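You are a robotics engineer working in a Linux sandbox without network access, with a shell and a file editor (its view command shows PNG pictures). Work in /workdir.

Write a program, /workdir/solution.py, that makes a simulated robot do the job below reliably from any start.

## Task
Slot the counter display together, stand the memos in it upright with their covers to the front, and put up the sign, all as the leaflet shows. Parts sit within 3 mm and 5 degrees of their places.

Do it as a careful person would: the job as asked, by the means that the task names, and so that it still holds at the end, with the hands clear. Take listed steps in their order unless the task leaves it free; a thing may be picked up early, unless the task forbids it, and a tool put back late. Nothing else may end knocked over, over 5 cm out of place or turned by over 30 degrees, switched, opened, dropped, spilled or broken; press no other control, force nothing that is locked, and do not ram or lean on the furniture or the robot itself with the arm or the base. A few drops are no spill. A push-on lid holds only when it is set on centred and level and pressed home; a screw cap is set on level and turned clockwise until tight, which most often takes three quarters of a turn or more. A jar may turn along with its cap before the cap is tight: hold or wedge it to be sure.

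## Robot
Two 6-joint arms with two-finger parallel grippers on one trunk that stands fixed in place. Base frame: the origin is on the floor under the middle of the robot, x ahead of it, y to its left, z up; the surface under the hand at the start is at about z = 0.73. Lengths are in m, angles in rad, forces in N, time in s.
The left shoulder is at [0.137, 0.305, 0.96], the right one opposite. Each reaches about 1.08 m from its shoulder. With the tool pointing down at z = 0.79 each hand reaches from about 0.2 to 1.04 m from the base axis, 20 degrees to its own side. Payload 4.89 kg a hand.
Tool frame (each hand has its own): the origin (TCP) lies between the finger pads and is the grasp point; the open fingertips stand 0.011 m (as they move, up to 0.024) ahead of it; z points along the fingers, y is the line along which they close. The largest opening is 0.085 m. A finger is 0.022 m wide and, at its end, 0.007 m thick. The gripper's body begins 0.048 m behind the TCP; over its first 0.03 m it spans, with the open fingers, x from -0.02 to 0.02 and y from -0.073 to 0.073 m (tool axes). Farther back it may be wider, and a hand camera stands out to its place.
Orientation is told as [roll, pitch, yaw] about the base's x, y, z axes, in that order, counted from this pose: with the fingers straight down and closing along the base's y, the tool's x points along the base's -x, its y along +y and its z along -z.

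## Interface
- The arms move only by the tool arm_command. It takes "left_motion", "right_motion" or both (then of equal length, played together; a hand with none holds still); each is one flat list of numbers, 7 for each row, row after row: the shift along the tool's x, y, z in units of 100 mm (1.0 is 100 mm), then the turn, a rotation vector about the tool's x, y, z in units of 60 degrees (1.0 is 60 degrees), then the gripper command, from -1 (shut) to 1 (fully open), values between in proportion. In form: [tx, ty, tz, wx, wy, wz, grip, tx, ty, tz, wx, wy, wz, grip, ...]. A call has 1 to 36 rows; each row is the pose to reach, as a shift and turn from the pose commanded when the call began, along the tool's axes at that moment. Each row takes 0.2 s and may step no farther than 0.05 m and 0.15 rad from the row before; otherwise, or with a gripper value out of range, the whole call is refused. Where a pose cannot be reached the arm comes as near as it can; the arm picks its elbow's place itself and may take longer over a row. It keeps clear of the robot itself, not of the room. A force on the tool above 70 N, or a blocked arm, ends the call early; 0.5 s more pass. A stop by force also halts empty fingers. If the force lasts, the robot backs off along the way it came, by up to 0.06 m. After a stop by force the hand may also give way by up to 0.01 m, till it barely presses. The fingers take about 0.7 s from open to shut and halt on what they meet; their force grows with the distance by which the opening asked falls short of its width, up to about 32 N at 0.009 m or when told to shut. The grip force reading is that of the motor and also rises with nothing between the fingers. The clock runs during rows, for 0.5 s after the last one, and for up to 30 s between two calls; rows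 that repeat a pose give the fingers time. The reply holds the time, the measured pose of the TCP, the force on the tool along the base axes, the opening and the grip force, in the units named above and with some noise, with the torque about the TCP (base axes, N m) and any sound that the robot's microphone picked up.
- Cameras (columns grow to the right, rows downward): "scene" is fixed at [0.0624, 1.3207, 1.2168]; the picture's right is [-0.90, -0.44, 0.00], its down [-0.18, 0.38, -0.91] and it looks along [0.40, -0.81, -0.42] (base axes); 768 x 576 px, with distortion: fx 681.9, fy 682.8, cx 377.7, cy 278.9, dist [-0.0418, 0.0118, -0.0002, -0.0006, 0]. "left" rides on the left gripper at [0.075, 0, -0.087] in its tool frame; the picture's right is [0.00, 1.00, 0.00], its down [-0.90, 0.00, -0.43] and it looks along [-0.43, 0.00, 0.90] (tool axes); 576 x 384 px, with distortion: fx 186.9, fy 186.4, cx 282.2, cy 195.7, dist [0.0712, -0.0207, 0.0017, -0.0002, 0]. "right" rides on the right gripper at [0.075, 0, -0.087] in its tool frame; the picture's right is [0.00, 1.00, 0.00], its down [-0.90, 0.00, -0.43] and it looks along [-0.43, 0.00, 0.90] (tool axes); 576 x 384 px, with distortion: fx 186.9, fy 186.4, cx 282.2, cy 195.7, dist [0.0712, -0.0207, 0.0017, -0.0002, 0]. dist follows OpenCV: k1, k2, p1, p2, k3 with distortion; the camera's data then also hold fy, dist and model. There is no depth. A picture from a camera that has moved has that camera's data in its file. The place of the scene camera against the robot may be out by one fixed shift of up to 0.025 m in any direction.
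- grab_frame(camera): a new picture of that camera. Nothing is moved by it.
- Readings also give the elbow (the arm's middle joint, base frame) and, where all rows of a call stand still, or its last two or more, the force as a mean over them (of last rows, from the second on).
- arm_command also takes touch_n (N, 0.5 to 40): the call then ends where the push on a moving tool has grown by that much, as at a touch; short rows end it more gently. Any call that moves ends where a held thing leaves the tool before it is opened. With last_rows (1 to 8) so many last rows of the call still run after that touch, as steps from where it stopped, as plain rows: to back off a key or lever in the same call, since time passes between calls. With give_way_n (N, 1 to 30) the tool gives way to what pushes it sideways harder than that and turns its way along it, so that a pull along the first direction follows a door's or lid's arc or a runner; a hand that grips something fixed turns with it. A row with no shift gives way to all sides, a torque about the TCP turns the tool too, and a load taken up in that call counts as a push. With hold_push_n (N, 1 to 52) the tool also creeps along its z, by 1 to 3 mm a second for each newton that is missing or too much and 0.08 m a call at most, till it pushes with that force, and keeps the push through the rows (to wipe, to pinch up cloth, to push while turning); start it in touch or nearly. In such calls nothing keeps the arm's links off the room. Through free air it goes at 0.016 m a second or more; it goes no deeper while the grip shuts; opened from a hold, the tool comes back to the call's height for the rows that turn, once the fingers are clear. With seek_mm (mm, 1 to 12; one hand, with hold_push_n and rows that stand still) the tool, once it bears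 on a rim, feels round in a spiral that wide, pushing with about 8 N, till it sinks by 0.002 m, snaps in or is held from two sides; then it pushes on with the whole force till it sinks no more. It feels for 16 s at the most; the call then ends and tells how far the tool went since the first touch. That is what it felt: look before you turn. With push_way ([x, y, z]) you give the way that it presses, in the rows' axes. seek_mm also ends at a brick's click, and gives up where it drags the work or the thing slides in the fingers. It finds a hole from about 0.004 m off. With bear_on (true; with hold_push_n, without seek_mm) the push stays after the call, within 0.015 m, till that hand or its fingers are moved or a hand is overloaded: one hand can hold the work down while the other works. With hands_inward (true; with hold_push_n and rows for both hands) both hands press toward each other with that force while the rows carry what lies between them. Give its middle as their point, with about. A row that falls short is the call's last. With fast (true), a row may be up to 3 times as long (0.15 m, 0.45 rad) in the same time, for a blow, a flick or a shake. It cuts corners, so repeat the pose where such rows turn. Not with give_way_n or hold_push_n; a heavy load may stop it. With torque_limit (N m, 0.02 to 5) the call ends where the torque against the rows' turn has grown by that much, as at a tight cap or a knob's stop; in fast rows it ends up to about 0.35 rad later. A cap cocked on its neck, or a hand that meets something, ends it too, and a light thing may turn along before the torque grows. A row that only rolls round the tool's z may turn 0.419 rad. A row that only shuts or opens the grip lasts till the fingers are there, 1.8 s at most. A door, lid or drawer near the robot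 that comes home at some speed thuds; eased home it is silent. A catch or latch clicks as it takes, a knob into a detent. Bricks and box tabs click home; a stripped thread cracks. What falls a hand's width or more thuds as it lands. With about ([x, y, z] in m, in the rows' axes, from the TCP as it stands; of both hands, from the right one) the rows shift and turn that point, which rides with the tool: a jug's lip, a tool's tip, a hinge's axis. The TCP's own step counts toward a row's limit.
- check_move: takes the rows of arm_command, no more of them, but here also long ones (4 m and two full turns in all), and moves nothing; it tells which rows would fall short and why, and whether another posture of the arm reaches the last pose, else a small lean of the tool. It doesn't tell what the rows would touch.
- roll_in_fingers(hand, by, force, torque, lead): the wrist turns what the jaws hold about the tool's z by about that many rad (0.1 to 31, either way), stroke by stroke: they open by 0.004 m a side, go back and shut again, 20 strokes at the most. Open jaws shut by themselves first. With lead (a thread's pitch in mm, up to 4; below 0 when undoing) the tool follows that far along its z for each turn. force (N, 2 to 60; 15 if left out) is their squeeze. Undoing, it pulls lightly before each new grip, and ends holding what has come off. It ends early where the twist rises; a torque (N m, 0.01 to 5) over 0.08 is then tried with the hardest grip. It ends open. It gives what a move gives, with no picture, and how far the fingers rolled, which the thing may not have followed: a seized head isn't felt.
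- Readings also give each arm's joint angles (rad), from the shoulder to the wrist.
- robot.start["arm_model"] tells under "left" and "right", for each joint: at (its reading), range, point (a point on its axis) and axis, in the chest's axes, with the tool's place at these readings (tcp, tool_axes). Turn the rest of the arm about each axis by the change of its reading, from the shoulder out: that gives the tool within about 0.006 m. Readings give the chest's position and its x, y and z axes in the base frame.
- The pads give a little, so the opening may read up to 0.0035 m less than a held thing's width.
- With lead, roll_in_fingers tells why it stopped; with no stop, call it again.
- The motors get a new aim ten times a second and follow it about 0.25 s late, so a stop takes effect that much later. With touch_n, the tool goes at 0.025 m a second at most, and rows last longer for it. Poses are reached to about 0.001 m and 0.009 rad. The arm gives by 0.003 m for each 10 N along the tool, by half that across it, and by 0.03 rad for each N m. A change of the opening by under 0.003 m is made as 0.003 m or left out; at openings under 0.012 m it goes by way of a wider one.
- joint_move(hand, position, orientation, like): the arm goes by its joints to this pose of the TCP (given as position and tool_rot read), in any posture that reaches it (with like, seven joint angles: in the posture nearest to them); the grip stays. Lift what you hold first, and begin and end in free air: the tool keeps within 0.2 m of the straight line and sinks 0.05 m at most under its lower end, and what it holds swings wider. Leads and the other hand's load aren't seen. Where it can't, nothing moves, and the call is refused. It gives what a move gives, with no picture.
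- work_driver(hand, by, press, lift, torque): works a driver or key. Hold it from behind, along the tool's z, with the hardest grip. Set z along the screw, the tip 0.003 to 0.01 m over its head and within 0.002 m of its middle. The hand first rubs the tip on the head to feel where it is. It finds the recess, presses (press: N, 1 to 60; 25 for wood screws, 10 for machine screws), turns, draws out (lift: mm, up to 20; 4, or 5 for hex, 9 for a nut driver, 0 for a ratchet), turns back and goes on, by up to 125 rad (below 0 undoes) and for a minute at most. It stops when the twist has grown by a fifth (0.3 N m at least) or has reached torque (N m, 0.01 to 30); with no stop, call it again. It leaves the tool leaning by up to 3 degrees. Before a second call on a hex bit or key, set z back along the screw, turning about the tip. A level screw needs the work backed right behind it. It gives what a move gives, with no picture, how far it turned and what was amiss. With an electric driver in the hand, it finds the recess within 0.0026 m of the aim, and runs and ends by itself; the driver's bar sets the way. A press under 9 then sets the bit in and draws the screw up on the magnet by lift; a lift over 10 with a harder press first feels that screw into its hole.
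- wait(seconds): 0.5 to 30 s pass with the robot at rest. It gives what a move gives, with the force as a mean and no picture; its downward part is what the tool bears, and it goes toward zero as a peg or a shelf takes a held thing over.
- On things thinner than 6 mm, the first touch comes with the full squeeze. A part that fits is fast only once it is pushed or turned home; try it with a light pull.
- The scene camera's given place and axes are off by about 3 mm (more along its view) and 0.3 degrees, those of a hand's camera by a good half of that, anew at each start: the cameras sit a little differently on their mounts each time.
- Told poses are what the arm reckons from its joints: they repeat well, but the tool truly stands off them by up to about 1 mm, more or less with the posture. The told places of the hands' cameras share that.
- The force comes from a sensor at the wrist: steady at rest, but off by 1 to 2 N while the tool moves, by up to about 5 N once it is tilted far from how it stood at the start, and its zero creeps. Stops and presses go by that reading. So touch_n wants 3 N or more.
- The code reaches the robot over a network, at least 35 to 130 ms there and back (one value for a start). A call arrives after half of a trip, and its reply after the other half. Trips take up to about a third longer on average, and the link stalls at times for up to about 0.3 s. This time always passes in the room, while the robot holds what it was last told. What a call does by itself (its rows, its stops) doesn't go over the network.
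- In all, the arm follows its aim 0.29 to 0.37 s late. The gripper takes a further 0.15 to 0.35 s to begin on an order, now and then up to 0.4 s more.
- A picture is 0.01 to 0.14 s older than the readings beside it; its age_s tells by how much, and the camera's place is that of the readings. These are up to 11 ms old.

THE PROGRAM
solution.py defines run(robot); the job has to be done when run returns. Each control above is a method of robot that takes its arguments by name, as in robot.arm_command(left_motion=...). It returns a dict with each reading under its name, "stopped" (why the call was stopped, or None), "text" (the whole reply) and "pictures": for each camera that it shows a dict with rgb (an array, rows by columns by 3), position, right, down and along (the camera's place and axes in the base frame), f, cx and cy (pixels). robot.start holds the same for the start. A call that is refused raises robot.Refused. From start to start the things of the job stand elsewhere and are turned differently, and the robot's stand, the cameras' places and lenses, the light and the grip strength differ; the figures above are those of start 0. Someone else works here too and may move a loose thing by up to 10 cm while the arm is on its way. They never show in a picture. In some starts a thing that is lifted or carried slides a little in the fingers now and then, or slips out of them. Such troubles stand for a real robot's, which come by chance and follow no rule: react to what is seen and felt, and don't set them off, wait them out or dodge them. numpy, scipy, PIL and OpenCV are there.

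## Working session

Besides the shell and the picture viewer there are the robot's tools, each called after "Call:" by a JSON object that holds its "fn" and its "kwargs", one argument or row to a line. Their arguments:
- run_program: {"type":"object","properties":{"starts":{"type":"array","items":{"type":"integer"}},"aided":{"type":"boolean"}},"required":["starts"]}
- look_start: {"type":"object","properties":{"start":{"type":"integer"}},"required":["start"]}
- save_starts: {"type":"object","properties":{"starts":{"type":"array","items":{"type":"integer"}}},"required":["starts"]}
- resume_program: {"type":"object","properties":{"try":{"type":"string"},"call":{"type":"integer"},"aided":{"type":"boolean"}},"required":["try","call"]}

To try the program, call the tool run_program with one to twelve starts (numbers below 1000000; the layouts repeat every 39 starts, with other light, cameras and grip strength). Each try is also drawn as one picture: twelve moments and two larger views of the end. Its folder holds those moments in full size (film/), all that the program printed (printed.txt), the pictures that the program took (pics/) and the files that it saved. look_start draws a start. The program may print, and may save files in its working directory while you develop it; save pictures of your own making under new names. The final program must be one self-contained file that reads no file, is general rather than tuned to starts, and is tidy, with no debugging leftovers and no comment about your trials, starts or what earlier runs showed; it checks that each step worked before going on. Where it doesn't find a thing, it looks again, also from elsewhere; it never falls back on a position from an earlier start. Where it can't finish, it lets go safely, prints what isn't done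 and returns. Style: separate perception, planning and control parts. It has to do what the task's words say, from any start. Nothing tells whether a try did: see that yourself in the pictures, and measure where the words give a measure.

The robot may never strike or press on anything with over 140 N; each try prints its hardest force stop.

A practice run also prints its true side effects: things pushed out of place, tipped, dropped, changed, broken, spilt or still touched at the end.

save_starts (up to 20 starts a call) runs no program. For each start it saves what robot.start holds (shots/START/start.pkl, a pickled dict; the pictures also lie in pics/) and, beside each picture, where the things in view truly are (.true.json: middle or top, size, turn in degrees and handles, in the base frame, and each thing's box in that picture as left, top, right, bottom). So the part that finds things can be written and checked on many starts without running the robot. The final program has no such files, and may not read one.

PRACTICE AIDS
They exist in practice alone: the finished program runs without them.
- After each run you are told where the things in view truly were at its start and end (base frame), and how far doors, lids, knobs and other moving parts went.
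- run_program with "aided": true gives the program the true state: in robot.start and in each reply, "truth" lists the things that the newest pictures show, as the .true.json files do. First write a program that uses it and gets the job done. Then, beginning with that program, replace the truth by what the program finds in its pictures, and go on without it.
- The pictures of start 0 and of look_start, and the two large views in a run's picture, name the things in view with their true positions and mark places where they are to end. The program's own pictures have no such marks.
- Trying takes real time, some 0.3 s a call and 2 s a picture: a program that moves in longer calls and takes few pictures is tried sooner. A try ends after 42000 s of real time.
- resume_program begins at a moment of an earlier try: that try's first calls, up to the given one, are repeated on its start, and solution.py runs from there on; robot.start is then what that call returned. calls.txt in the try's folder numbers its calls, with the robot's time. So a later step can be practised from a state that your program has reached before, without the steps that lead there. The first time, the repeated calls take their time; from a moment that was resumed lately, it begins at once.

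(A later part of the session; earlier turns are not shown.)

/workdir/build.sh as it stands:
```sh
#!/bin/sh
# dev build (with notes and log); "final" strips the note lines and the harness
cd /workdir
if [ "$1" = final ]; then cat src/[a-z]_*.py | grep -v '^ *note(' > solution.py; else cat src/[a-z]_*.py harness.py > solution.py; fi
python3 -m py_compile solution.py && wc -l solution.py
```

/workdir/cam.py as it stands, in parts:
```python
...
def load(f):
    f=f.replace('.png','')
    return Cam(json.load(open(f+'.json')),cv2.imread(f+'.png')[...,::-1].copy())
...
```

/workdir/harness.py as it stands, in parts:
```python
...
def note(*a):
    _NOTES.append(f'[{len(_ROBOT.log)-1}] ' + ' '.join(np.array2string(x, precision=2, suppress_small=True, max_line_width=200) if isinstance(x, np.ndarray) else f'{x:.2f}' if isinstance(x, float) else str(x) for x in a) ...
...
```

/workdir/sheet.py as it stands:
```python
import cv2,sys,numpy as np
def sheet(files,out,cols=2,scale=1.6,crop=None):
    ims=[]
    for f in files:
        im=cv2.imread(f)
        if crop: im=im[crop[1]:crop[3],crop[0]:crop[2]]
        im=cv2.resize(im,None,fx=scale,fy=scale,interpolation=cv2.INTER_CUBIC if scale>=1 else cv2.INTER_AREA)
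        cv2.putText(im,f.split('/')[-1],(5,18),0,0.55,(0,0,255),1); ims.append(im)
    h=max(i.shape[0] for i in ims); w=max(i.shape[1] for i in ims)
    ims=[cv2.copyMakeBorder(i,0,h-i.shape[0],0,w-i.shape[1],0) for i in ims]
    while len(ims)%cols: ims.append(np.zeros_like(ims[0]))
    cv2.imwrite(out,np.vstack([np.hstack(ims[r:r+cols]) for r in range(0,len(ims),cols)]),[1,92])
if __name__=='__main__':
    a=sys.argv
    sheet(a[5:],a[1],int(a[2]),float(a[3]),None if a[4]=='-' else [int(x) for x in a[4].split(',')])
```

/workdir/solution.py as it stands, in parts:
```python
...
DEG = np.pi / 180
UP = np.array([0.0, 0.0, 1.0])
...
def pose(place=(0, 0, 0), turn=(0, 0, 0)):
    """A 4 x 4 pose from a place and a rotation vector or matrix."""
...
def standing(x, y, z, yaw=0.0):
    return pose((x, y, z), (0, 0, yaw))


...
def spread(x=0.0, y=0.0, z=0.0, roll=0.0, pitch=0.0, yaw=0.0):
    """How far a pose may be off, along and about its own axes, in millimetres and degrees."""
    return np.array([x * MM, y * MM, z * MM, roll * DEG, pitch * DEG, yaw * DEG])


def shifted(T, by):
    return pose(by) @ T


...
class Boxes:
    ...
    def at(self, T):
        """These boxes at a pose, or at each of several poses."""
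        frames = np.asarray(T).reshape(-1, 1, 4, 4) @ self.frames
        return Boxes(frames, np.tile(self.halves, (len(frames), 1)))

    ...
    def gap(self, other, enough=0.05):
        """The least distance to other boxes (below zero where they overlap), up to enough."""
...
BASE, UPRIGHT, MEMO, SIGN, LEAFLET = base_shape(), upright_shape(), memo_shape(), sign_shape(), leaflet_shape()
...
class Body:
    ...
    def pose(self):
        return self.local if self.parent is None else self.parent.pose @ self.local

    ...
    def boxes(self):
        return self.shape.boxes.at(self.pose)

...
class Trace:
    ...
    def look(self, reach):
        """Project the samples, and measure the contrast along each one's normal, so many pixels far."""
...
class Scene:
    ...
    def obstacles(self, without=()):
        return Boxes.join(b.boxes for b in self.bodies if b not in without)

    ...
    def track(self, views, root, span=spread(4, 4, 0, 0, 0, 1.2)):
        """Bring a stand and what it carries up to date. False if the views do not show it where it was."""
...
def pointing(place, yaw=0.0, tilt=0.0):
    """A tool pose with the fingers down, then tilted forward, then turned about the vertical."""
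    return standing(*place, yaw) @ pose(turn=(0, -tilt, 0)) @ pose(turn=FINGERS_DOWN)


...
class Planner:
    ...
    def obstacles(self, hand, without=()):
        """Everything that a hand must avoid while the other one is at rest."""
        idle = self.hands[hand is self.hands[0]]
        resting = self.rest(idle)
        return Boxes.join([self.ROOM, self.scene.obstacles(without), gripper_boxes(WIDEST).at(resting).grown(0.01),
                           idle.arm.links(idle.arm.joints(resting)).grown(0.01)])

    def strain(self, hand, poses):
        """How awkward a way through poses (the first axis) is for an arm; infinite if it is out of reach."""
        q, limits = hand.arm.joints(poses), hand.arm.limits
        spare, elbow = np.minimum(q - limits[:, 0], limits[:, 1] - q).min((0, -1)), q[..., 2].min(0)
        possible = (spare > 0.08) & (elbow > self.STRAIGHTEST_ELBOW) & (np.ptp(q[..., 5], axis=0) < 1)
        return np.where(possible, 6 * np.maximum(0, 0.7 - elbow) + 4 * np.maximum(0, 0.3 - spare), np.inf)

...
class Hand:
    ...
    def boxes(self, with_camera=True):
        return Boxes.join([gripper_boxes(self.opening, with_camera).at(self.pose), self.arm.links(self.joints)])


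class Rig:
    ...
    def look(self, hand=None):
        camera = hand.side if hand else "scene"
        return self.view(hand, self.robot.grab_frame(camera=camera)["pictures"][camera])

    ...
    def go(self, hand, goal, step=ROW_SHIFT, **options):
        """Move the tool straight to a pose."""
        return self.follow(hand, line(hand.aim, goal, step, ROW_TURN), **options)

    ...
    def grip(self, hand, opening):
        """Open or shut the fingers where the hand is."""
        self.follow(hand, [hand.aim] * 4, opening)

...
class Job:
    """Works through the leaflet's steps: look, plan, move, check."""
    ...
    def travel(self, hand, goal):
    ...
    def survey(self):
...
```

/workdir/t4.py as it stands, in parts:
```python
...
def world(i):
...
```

```bash
cd /workdir && sed -n '/== upright 1/,$p' runs/010_start10/notes.txt | grep -v 'track\|lean\|settle\|lifted' | cut -c1-200 | sed 's/  */ /g'
```

```text
[40] == upright 1 left [ 19. 0. 101.85 0. 180. 0. ] 0.00
[47] gripped 4.00 [-0.1 0.8 -0.8]
[51] held 0.30 0.76 95 0.79 149 [-0.2 0.08 0.27 0.03 -0.3 -0.07] [0.5 0.14 0.24 0.11 0.26 0.14] 4.00
[53] held 0.80 0.84 93 0.00 0 [ 0.13 -0. 0.77 0.09 -0.4 -0.05] [0.66 0.14 0.51 0.12 0.41 0.17] 4.00
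[56] entered 0 0 False [-0.16 0.45 63.02 0.2 -0.11 -0.18] [-0.9 -0.4 3. ]
[66] profile 55.9:3 47.6:4 40.1:4 31.9:4 23.6:4 15.6:5 8.0:3 6.6:9 6.5:14 5.7:19 [ 0.29 1.06 5.72 0.2 -0.11 -0.18] [-4.3 -2.4 19.3]
[72] entered 0 2 False [ 0.75 0.82 63.3 0.09 -0.17 -0.12] [-0.2 -1.4 2.2]
[83] profile 55.4:4 47.9:5 40.2:4 31.6:3 24.4:4 15.9:4 7.7:4 6.1:7 4.7:11 4.4:16 2.4:19 [ 2.02 0.87 2.42 -0.03 -0.11 -0.17] [-1.6 -5. 19. ]
[87] placed [-1.13 -0.24 0.24 -0.27 -0.09 0.3 ] 0.72 134 0.49 125
[89] pressed True [ -2.59 1.49 -29.95 -0.57 0.4 0.13] [ 2. -0.5 1.8]
[90] == upright 2 left [ 19. 0. 101.85 0. 180. 0. ] 0.00
[97] gripped 4.00 [ 0.3 0.6 -0.2]
[101] held 0.73 0.75 99 0.82 155 [ 1.22 0.01 -0.31 0.1 -0.07 -0.08] [0.56 0.14 0.23 0.11 0.24 0.15] 4.00
[103] held 0.83 0.85 100 0.00 0 [ 0.98 0.01 -0.21 0.05 -0.04 -0.04] [0.68 0.14 0.52 0.12 0.42 0.17] 4.00
[106] entered 0 0 False [ 0.05 -0.02 63.17 -0.06 -0.27 -0.04] [ 0.3 -0.1 2.9]
[119] profile 55.8:4 48.1:4 39.9:4 31.8:4 23.7:4 16.4:4 7.8:4 5.4:4 1.6:4 0.4:7 0.3:14 -4.0:11 -4.2:19 [-0.21 0.65 -4.21 0.16 -0.22 -0.04] [-2. 1.5 19. ]
[123] placed [-0.17 0.21 -0.03 0.11 -0.04 -0.13] 0.78 134 0.73 121
[125] pressed True [ 1.15 0.64 -27.35 0.23 0.11 -0.06] [-0.5 -0.2 2.3]
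[126] == upright 3 left [ 19. 0. 101.85 180. -0. 0. ] 0.00
[133] gripped 4.00 [-0.2 -0.6 0. ]
[137] held 0.41 0.89 81 0.93 155 [ 1.31 0.03 1.06 -0.09 -0.15 0.01] [0.59 0.14 0.19 0.09 0.2 0.15] 4.00
[139] held 0.87 0.90 81 0.00 0 [ 2.17 0.02 2.84 -0.01 0.01 0.02] [0.85 0.14 0.87 0.1 0.38 0.19] 4.00
[142] entered 0 0 False [ 0.34 0.45 63.37 0.22 -0.04 -0.12] [-0.5 -0.9 3.5]
[156] profile 55.8:5 47.7:5 39.8:4 31.8:3 23.7:4 16.0:4 7.8:4 4.1:4 1.8:5 1.8:13 -0.0:16 -2.7:16 -5.3:17 -7.5:19 [ 0.72 0.38 -7.54 0.22 -0.1 -0.12] [-1.2 -0.6 19.3]
[160] placed [-0.18 -0.02 0.33 -0.02 -0.07 -0.01] 0.82 76 0.76 115
[162] pressed True [-1.68 -0.37 -5.65 -0. 0.17 0.14] [-0.2 -2. -0.9]
[163] == upright 4 left [ 27. 0. 101.85 180. -0. 0. ] 0.00
[170] gripped 4.00 [-0.3 0. -0.6]
[174] held 0.74 0.88 55 0.84 174 [ 0.64 0.02 -1.79 0.14 -0.43 0.02] [0.6 0.14 0.2 0.13 0.2 0.16] 4.00
[176] held 0.85 0.89 55 0.00 0 [ 1.1 -0.02 -0.7 0.1 -0.44 -0.02] [0.88 0.14 0.93 0.15 0.4 0.19] 4.00
[180] entered 0 0 False [-0.45 0.25 63.69 0.33 0.08 -0.05] [ 1. -0.2 2. ]
[192] profile 55.7:3 48.0:4 40.0:4 31.9:3 24.3:4 15.8:4 8.3:5 5.9:6 4.0:10 2.6:13 -0.2:16 -1.4:19 [ 1.47 0.77 -1.41 0.22 -0.15 0.07] [-0.2 -3.3 19. ]
[196] placed [-0.06 -0.2 0.71 -0.06 0.09 0.25] 0.75 76 0.49 139
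[198] pressed True [ -0.03 -1.01 -29.15 0.4 -0.69 0.02] [ 0.3 -1.3 2.1]
[199] == name rail left [ 0. 0. 47.85 0. 180. 0. ] 2.00
[206] gripped 4.00 [-0.5 0.1 -0.1]
[210] held 0.17 0.74 48 0.80 229 [ 1.84 0.03 2.65 -0.1 -0.04 -0.21] [0.52 0.14 0.18 0.17 0.07 0.08] 4.00
[212] held 0.64 0.91 46 0.00 0 [ 1.39 -0.01 4.28 -0.08 1.92 -0.06] [1.5 0.14 1.3 0.18 1.12 0.1 ] 4.00
[222] entered 0 0 False [-0.49 -1.68 33.57 -0.25 0.6 0.03] [-1.2 1.2 0.7]
[226] profile 25.5:2 19.4:6 16.0:17 12.5:30 [-1.34 -0.91 12.46 -0.19 1. 0.09] [-4.9 1.7 29.9]
[231] entered 0 2 True [-0.92 1.51 37.6 0.55 0.2 -0.29] [-0.9 -0.7 -3.4]
[237] entered 0 -2 False [ 0.01 -2.72 33.72 -0.42 -0.26 0.02] [1.6 0.9 1.5]
[244] profile 25.7:4 19.0:6 12.6:10 10.2:12 8.3:16 6.5:18 2.9:17 [ 0.1 -3.31 2.91 0.32 -0.09 -0.07] [-5.5 1.4 17. ]
[248] placed [ 0.51 1.47 1.77 -0.4 0.04 0.01] 0.53 94 0.69 205
[250] pressed True [ 2.63 -1.97 -16.65 0.4 -2.29 -0.09] [-0.9 -0.1 -0.2]
[251] == rail 1 left [ 0. 0. 47.85 0. 180. 0. ] 2.00
[258] gripped 4.00 [ 0.3 -1.8 -0.5]
[261] lost base 0.42 645
[262] held 0.39 0.74 48 0.80 237 [-0.19 0.01 -0.29 -0.12 0.15 -0.14] [0.53 0.14 0.18 0.17 0.07 0.08] 4.00
[264] held 0.78 0.89 46 0.00 0 [-0.36 0. 1.91 -0.11 2.95 -0.06] [1.5 0.14 1.3 0.18 1.13 0.1 ] 4.00
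[266] entered 0 0 True [-0.49 0.62 48.6 0. 0.32 -0.09] [ 1.2 0.1 -0.3]
[277] entered 0 2 True [-2.71 2.46 45.31 0.35 0.03 0.21] [-0.5 0. -2.7]
[282] entered 0 -2 False [ 0.01 -2.4 32.3 -0.11 0.15 0.02] [1.4 0. 1.5]
[288] profile 24.4:2 18.9:6 11.9:10 7.5:6 6.8:11 5.8:18 [ 1.05 -2.42 5.82 -0.11 -0.26 0.42] [-3.4 -2.7 18.1]
[292] entered 2 0 True [ 1.71 0.54 36.93 0.4 -0.37 0.16] [ 0.4 0.4 -0.9]
[296] entered -2 0 False [-1.47 -0.32 33.04 0.06 -0.77 0.26] [-0.1 0.3 1.7]
[303] profile 25.5:3 18.1:5 11.2:8 11.0:14 6.5:10 6.1:17 3.0:18 [-2.64 0.21 3.01 0.06 -0.14 0.2 ] [-1.8 -1.4 18.2]
[307] placed [-0.16 -0.12 -0.26 -0.01 0.01 -0.11] 0.57 100 0.16 169
[309] pressed True [ 4.44 -0.09 -32.45 -0.29 -2.98 -0.26] [ 0.2 -0.2 -0.1]
[310] == rail 2 left [ 0. 0. 47.85 0. 180. 0. ] 0.00
[317] gripped 4.00 [ 0. -0.7 -0.1]
[321] held 0.75 0.75 48 0.76 238 [ 0.44 -0.05 0.8 -0.07 -0.19 -0.21] [0.56 0.14 0.18 0.17 0.07 0.08] 4.00
[323] held 0.60 0.90 46 0.00 0 [-0.64 -0.02 3.48 -0.12 2.25 0.03] [1.5 0.14 1.3 0.18 1.12 0.1 ] 4.00
[325] entered 0 0 False [ 0.39 -0.35 31.44 -0. -0.04 -0.03] [-0.1 -0.5 1. ]
[332] profile 24.1:2 15.7:2 8.2:1 5.9:4 3.7:5 2.4:11 2.3:19 [ 0.18 0.04 2.34 0.05 -0.04 -0.09] [-2.6 -1.3 19.1]
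[336] placed [ 0.15 0.22 0.29 0.43 0.02 -0.09] 0.85 98 0.68 217
[338] pressed True [ 0.75 0.39 -15.85 -0.17 -2.01 0.06] [ 0.4 -0.2 1. ]
[339] == rail 3 left [ 0. 0. 47.85 0. 180. 0. ] 12.00
[346] gripped 4.00 [ 0.2 -0.8 -0.2]
[350] held 0.70 0.80 48 0.81 239 [ 1.14 0.02 1.9 -0.15 -0.22 -0.13] [0.55 0.14 0.18 0.17 0.07 0.08] 4.00
[352] held 0.79 0.89 46 0.00 0 [-0.42 -0. 3.96 -0.14 1.79 -0.04] [1.49 0.14 1.3 0.18 1.13 0.1 ] 4.00
[354] entered 0 0 False [ 0.57 0.22 32.13 -0.02 -0.51 -0.09] [ 0.1 -0.3 1.8]
[358] profile 24.7:3 15.3:1 13.0:1 11.8:1 [ 0.62 0.2 11.82 -0.02 -0.1 -0.09] [-0.2 -1. 1.4]
[362] placed [ 0.3 -0.21 0.78 0.93 -0.16 -0.07] 0.64 110 0.48 158
[364] pressed True [ 0.7 -0.17 -15.85 0.17 -1.6 0.06] [-0.8 -0.4 3.4]
[365] == orange memo of row 1 left [ 0. 0. 128.96 0. 180. 0. ] 0.00
[370] gripped 8.00 [ 0.8 -0.3 0.1]
[374] held 0.56 0.84 55 0.93 101 [-2. 0.01 -1.05 -0.12 0.66 -0.11] [0.58 0.15 0.26 0.13 0.15 0.15] 8.00
[376] held 0.73 0.87 60 0.00 0 [-0.62 0.05 -2.21 0.11 0.15 -0.12] [1.22 0.15 0.65 0.11 0.44 0.19] 8.00
[379] entered 0 0 False [-0.61 0.35 63.44 -0. -0.08 0.07] [ 0.1 0.2 -1.6]
[392] profile 55.2:-1 47.0:0 39.2:0 31.1:-1 23.1:-1 15.1:-0 7.4:1 4.0:-0 1.0:-0 -0.9:2 -1.0:9 -1.1:15 -1.2:22 [-0.95 0.88 -1.16 -0. 0.03 0.07] [-3.9 -3.5 22.5]
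[396] placed [-1.01 1.62 0.16 0.58 -0.06 0.07] 0.95 54 0.87 73
[396] == teal memo of row 1 left [ 0. 0. 128.96 180. -0. 0. ] 0.00
[401] gripped 8.00 [-0.2 -0.2 0.4]
[405] held 0.80 0.87 92 0.95 101 [-0.97 -0.02 -0.37 -0.01 0.15 -0.13] [0.54 0.14 0.21 0.08 0.15 0.13] 8.00
[407] held 0.87 0.88 89 0.00 0 [-0.66 0.02 -0.25 0.04 -0.16 -0.1 ] [0.71 0.14 0.55 0.09 0.4 0.15] 8.00
[409] entered 0 0 False [ 0.07 0.15 63.99 0.21 -0.05 -0.1 ] [ 0.9 0.1 -0.7]
[421] profile 56.4:-1 48.0:-1 40.4:-0 32.1:-1 24.5:-0 16.5:-0 8.2:-0 5.2:-1 1.9:-1 1.0:2 0.9:10 0.8:19 [-0.47 0.73 0.79 0.21 -0.16 -0.1 ] [-3.1 -2.2 18.9]
[425] placed [-0.57 0.64 0.4 0.22 0.04 -0.13] 0.90 88 0.86 73
[425] == purple memo of row 1 left [ 0. 0. 128.96 0. 180. 0. ] 0.00
[430] gripped 8.00 [-0.1 -0.1 0. ]
[434] held 0.68 0.72 60 0.86 103 [-0.65 0.02 -0.81 0.09 -0.06 -0.23] [0.58 0.14 0.24 0.1 0.18 0.15] 8.00
[436] held 0.77 0.79 60 0.00 0 [-0.16 0.01 -1.71 0.09 0.2 -0.19] [1.22 0.14 0.66 0.1 0.46 0.15] 8.00
[438] entered 0 0 False [ 0.25 0.9 64.14 0.09 -0.2 0.11] [ 0.4 -0.8 -1.2]
[451] profile 56.7:-2 48.4:-1 40.3:-1 32.2:-1 24.0:-1 16.3:-0 8.3:-1 4.9:-1 1.8:-0 -0.9:-1 -1.0:8 -1.1:15 -1.1:20 [ 0.25 1.16 -1.07 0.09 0.09 0.11] [-4. -4.7 20.4]
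[455] placed [-0.69 1.93 0.14 0.64 -0.01 0.12] 0.80 61 0.77 68
[455] == orange memo of row 2 left [ 0. 0. 128.96 0. 180. 0. ] 0.00
[460] gripped 8.00 [-0.6 -0.4 -0.2]
[464] held 0.55 0.88 62 0.94 106 [-0.16 0. -0.68 0.27 -0.01 -0.12] [0.56 0.14 0.22 0.1 0.15 0.13] 8.00
[466] held 0.85 0.89 61 0.00 0 [-0.17 0.01 -1. 0.24 0.21 -0.02] [1.2 0.14 0.65 0.11 0.45 0.14] 8.00
[468] entered 0 0 False [-0.46 0.96 63.34 0.24 0.04 0.1 ] [-0.3 0.5 -0.9]
[481] profile 55.9:-1 48.3:1 39.8:-1 32.0:-1 23.8:-1 15.6:-1 8.2:-1 4.8:-0 2.1:-1 -0.5:2 -0.5:10 -0.5:15 -0.5:23 [-0.21 1.56 -0.46 0.36 0.1 0.1 ] [-1.5 -1. 22.8]
[485] placed [-0.77 1.95 0.07 0.81 -0.07 -0.19] 0.79 71 0.85 60
[485] == teal memo of row 2 left [ 0. 0. 128.96 0. 180. 0. ] 0.00
[490] gripped 8.00 [ 1.3 -0.3 -0.2]
[494] held 0.68 0.78 39 0.94 108 [ 0.42 0.04 -1.07 0.34 -0.11 -0.05] [0.57 0.14 0.21 0.1 0.15 0.13] 8.00
[496] held 0.75 0.72 37 0.00 0 [ 0.66 0. -1.65 0.38 -0.3 0.02] [1.22 0.14 0.67 0.11 0.44 0.15] 8.00
[498] entered 0 0 False [ 0.3 -0.98 64.5 -0.13 -0.18 -0.06] [ 0.9 0.2 -1.3]
[511] profile 56.5:-0 48.3:-1 41.0:-1 32.4:0 24.6:-0 16.7:-1 8.2:-1 5.1:-0 2.2:-1 -0.7:-1 -0.8:5 -0.8:12 -0.8:21 [-0.21 -0.11 -0.8 -0.13 -0.18 -0.06] [-2.8 -3.2 21.3]
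[515] placed [-0.52 0.39 0.02 0.69 -0.18 -0.02] 0.87 61 0.88 47
[515] == purple memo of row 2 left [ 0. 0. 128.96 180. -0. 0. ] 0.00
[520] gripped 8.00 [ 0.3 0. -0.1]
[524] held 0.61 0.80 89 0.96 105 [-0.74 0.01 0.42 0.15 0.01 0.08] [0.56 0.14 0.21 0.09 0.18 0.12] 8.00
[526] held 0.85 0.87 89 0.00 0 [-0.42 -0.01 0.3 0.05 -0.51 -0.08] [0.71 0.14 0.57 0.09 0.27 0.18] 8.00
[529] entered 0 0 False [ 0.53 -0.2 64.05 -0.12 0.07 -0.27] [ 0.1 0.2 -0.6]
[542] profile 56.4:-0 48.0:-1 40.1:-0 32.3:0 24.7:-0 16.0:-0 8.3:-1 5.2:-1 2.1:-0 0.8:5 0.2:10 0.1:18 0.1:24 [-1.62 0.14 0.06 -0.06 0.3 -0.38] [-2.3 -0.9 24.3]
[546] placed [-0.36 -0.56 0.21 0.05 0.01 0.02] 0.90 84 0.85 41
[546] == orange memo of row 3 left [ 0. 0. 128.96 0. 180. 0. ] 0.00
[551] gripped 8.00 [0.3 0.2 0.1]
[555] held 0.81 0.90 62 0.90 109 [-0.17 0.02 -0.96 0.26 0.06 -0.07] [0.55 0.14 0.21 0.1 0.14 0.13] 8.00
[557] held 0.91 0.92 61 0.00 0 [ 0.35 -0.01 -1.08 0.17 -0.1 -0.01] [1.2 0.14 0.65 0.11 0.43 0.14] 8.00
[560] entered 0 0 False [ 0.16 -0.38 33.46 -0.23 -0.1 -0.17] [ 0. -0.2 -0.4]
[570] profile 25.3:-1 17.9:-1 9.6:0 6.3:-0 4.2:-0 0.8:-1 -0.0:5 -0.1:11 -0.1:17 -0.2:24 [-0.8 0.11 -0.24 -0. 0.13 -0.17] [-1.2 -1.3 23.9]
[574] placed [-0.65 -0.1 -0.06 -0.02 -0.1 -0.23] 0.75 80 0.90 58
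[574] == teal memo of row 3 left [ 0. 0. 128.96 0. 180. 0. ] 0.00
[579] gripped 8.00 [ 0.5 -0.3 -0.3]
[583] held 0.64 0.75 61 0.68 108 [-0.28 0.02 -2.87 0.19 0.1 0.03] [0.59 0.14 0.31 0.1 0.19 0.13] 8.00
[585] held 0.60 0.74 53 0.00 0 [-0.5 -0.01 -3.11 0.03 0.3 0.11] [1.26 0.15 0.73 0.15 0.48 0.15] 8.00
[587] entered 0 0 False [-0.1 0.68 33.64 0.26 0.13 0.3 ] [-0.5 -0.4 -1.2]
[595] profile 26.5:-1 18.1:-0 9.8:-0 7.3:-0 3.8:-1 3.1:5 3.1:12 3.0:18 [-0.35 1.21 3.04 0.32 0.19 0.3 ] [-0.9 -0.3 18.1]
[598] entered 0 2 False [ 0.73 1.15 34.14 -0.2 -0.21 -0.17] [-0.8 0.1 -0.7]
[606] profile 26.6:-0 18.0:-1 10.4:-1 7.1:-0 4.2:-1 3.0:4 2.9:11 2.9:19 [ 0.84 1.61 2.94 -0.2 0.08 -0.16] [-3.7 -2.8 19. ]
[610] placed [ 0.21 -1.22 0.05 -0.68 -0.08 -0.45] 0.81 64 0.89 66
[610] == purple memo of row 3 left [ 0. 0. 128.96 0. 180. 0. ] 0.00
[615] gripped 8.00 [0.7 0.2 0.3]
[619] held 0.74 0.80 60 0.93 106 [-1.31 0.03 -1.43 0.16 0.45 0.06] [0.59 0.14 0.21 0.1 0.17 0.13] 8.00
[621] held 0.71 0.82 51 0.00 0 [-1.13 -0.01 -2.15 0.06 0.64 0.02] [1.25 0.15 0.68 0.15 0.47 0.15] 8.00
[624] entered 0 0 False [-0.63 0.76 34.19 0.17 -0.05 -0.11] [-0.1 -0.5 -1.8]
[634] profile 26.2:0 18.1:-1 10.2:-0 6.8:-0 3.7:-0 1.5:-0 -0.9:2 -1.0:10 -1.2:17 -1.3:24 [-0.23 0.9 -1.31 -0.06 0.01 -0.11] [-4.3 -5.4 24.5]
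[638] placed [-1.15 -0.15 -0.12 -0.25 -0.06 0.12] 0.73 60 0.88 43
[638] == sign left [ 0. 0. 125.96 0. 180. 0. ] 0.00
[643] gripped 8.00 [ 0.2 -0.7 0.6]
[646] lost base 0.05 772
[647] held 0.51 0.64 106 0.80 144 [-6.16 -0.05 -1.43 -0.07 2.86 -0.03] [0.67 0.14 0.3 0.11 0.22 0.15] 8.00
[649] lost base 0.07 812
[649] held 0.64 0.69 106 0.00 0 [-5.39 -0.04 -1.32 -0.1 2.62 0.13] [1.2 0.14 1.18 0.11 0.71 0.16] 8.00
[652] entered 0 0 False [ 0.16 0.04 -8.89 0.02 0.04 -0. ] [-0.7 -1. -1. ]
[652] profile [ 0.16 0.04 -8.89 0.02 0.04 -0. ] [-0.7 -1. -1. ]
[656] placed [ 0.19 -0.02 0.35 -0.37 1.34 0.49] 0.07 42 0.39 94
[658] pressed False [-0.19 -0.43 17.76 -0.11 -2.58 0.13] [-0.2 -0.6 -0.1]
[663] real 1322.91 cpu 43.40
```

```bash
cd /workdir && ls runs/010_start10/pics/*.png | tail -9 | tr '\n' ' '; F=$(ls runs/010_start10/pics/*_{left,scene}.png | sort | tail -9); python3 sheet.py v/a.jpg 3 0.9 - $F; grep -n 'track\|lost\|lift' runs/010_start10/notes.txt | tail -8 | cut -c1-150; python3 - <<'E'
import pickle
L=pickle.load(open('/workdir/runs/010_start10/log.pkl','rb'))
import re,collections
print(L[225][2]['text'][:900])
for k,(n,kw,r) in enumerate(L):
    t=r.get('text','')
    m=re.findall(r'[^.\n]*(?:sound|click|thud|heard)[^.\n]*',t)
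    if m and k: print(k,m)
print(collections.Counter(re.sub(r'[-\d.]+','#',str(r.get('stopped'))) for n,kw,r in L))
E
```

```text
runs/010_start10/pics/674_scene.png runs/010_start10/pics/676_left.png runs/010_start10/pics/682_left.png runs/010_start10/pics/683_scene.png runs/010_start10/pics/685_left.png runs/010_start10/pics/691_left.png runs/010_start10/pics/692_scene.png runs/010_start10/pics/697_left.png runs/010_start10/pics/699_scene.png 294:[612] track long memo rack 0.65 0.69 182 [ 2.23  1.68 -0.1 ] mount [-1.24 -0.65 -0.62  0.28 -0.03  0.01]
297:[616] lifted None 8.00 [ 0.1 -0.1 -2. ]
298:[618] track base 0.73 0.77 954 [-0.52 -0.29 -0.08] mount [-1.21 -0.82 -0.33  0.25 -0.06  0.  ]
300:[621] track base 0.69 0.71 721 [-0.31  0.4  -0.06] mount [-1.26 -0.9  -0.44  0.14 -0.11 -0.03]
307:[640] track upright rack 0.72 0.76 213 [-1.88 -0.86  0.47] mount [-0.99 -0.73 -0.85  0.12 -0.13 -0.07]
310:[644] lifted None 8.00 [-0.3 -0.2 -2.8]
311:[646] lost base 0.05 772
313:[649] lost base 0.07 812
clock: 314.9
left_position: [0.4941, 0.5371, 0.8015]
left_tool_rot: [0.0, -0.024, -2.108]
left_force: [-3.7, -0.5, 17.1]
left_torque: [-0.08, -0.04, 0.02]
left_grip_width: 0.004
left_finger_force: 27.6
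left_joint angles: [-0.572, 0.271, 0.0, 2.272, 2.52, 1.56, -2.681]
left_elbow: [0.1589, 0.4761, 1.369]
right_position: [0.3596, -0.5603, 1.1597]
right_tool_rot: [0.002, -0.002, 0.001]
right_force: [-0.4, -0.1, -0.3]
right_torque: [0.03, -0.06, 0.01]
right_grip_width: 0.0851
right_finger_force: 0.1
right_joint angles: [-0.855, -0.45, 0.0, 1.869, 1.419, 1.567, -0.857]
right_elbow: [-0.0561, -0.2762, 1.343]
left joints allow a turn about the tool's z of: [0.349, -5.585]
chest position: [-0.0002, -0.0001, 0.96]
chest axes: [[1.0, 0.0, 0.0004], [0.0, 1.0, 0.0003], [-0.0004, -0.0003, 1.0]]
Counter({'None': 648, "stopped in row # (left hand): the force on the tool changed by as much as was asked; the commanded pose now lies on the row's line, as far along as the tool got": 15, 'stopped in row # (left hand): the held thing left the tool; the commanded pose is now the measured one': 1})
```

View /workdir/v/a.jpg

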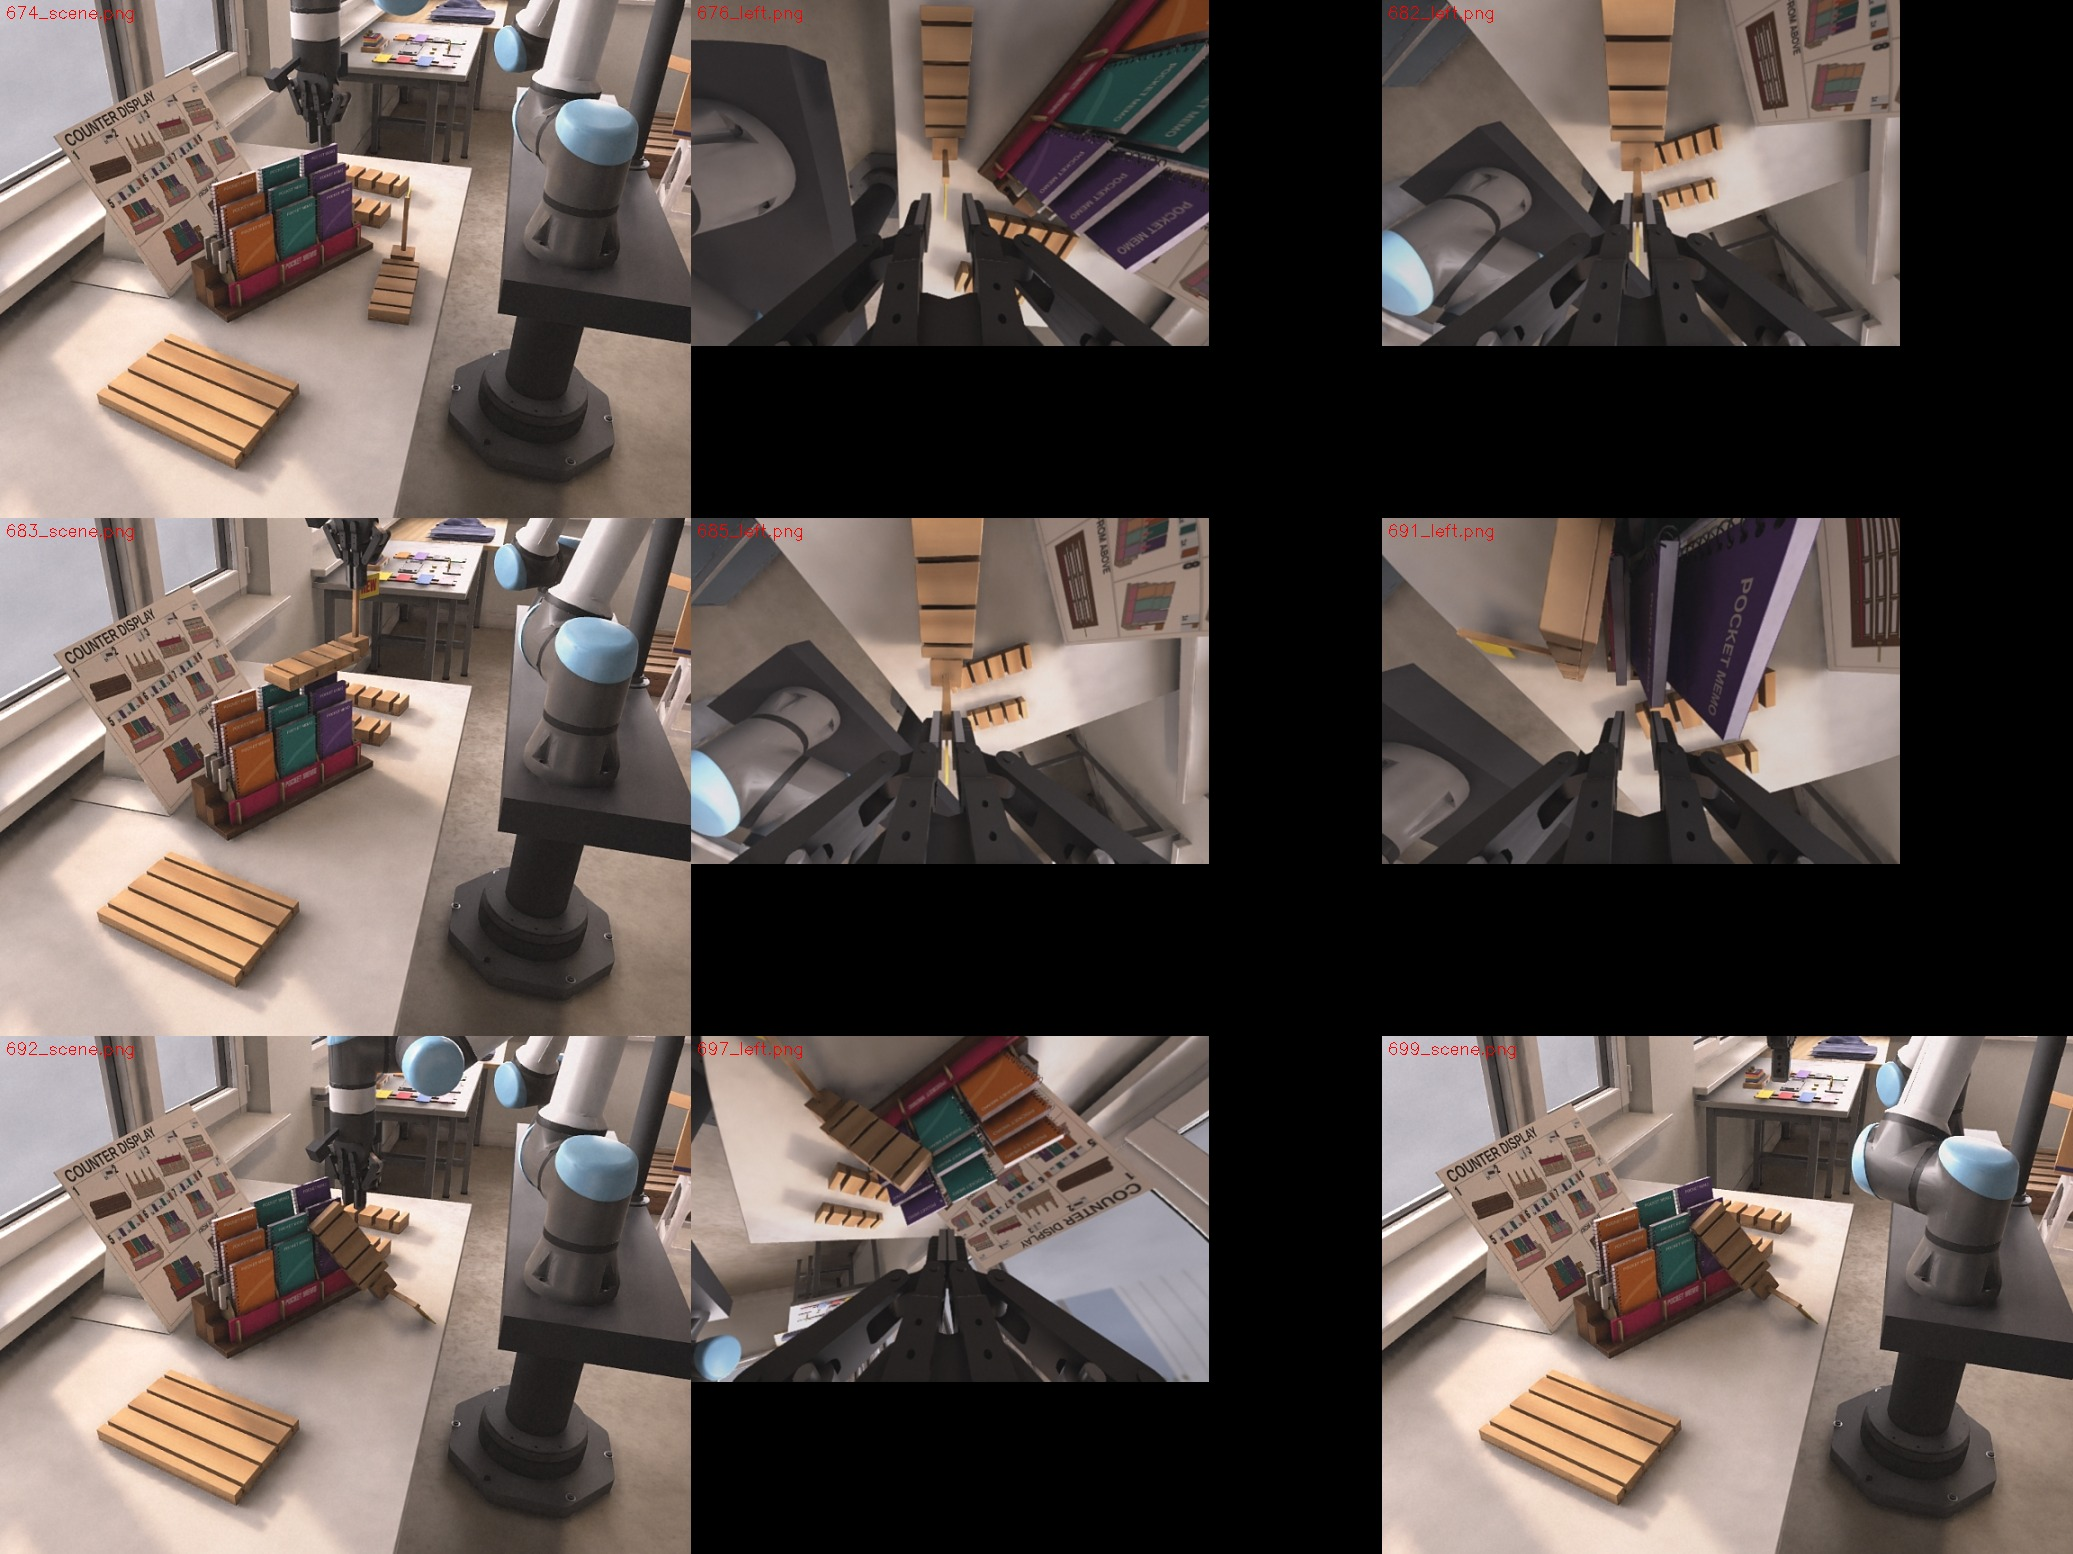

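```bash
cd /workdir
cat > x_base.py <<'E'
def run(robot):
    J = Job(robot); J.survey(); rig, S, P = J.rig, J.scene, J.planner
    base = S.stands[BASE]; L = rig.hands[0]; L.asked = 0.06
    G = pointing((0, 0.0258, 0.072)); 
    if P.strain(L, (base.pose @ G)[None]) > P.strain(L, (base.pose @ G @ pose(turn=(0, 0, np.pi)))[None]): G = G @ pose(turn=(0, 0, np.pi))
    J.travel(L, shifted(base.pose @ G, 0.06 * UP)); rig.go(L, base.pose @ G, 0.01, touch_n=5); rig.grip(L, 0); note(L.opening, L.force)
    rig.go(L, shifted(L.aim, 0.004 * UP)); note(L.force)
    goal = base.pose @ standing(0.0, 0.075, 0, 33 * DEG)
    note('gap', BASE.boxes.at(goal).gap(S.obstacles([base])))
    note(rig.go(L, shifted(goal @ G, 0.004 * UP), 0.008), L.force)
    rig.go(L, goal @ G); note(L.force); rig.grip(L, 0.06); rig.go(L, shifted(L.aim, 0.1 * UP)); base.local = goal
    S.track([rig.look(L)], base, spread(10, 10, 0, 0, 0, 5))
E
cat src/[a-z]_*.py x_base.py harness.py > solution.py; cat > t5.py <<'E'
from t4 import *
for i in (0,2,4,8,10,11,20,22,23,26,27,28,30,31,38):
    S,rig=world(i); b=S.stands[BASE]; print(i,[round(BASE.boxes.at(b.pose@standing(0,.075*k,0,33*DEG*k)).gap(S.obstacles([b]))*1000) for k in (.5,1)],end=' ')
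E
python3 t5.py
```

```text
0 [50, 32] 2 [-2, -60] 4 [32, -31] 8 [-54, -75] 10 [18, 2] 11 [-11, -69] 20 [35, -15] 22 [3, -67] 23 [-27, -35] 26 [-53, -75] 27 [38, 42] 28 [-28, -75] 30 [-5, -35] 31 [22, -5] 38 [22, -34] 
```

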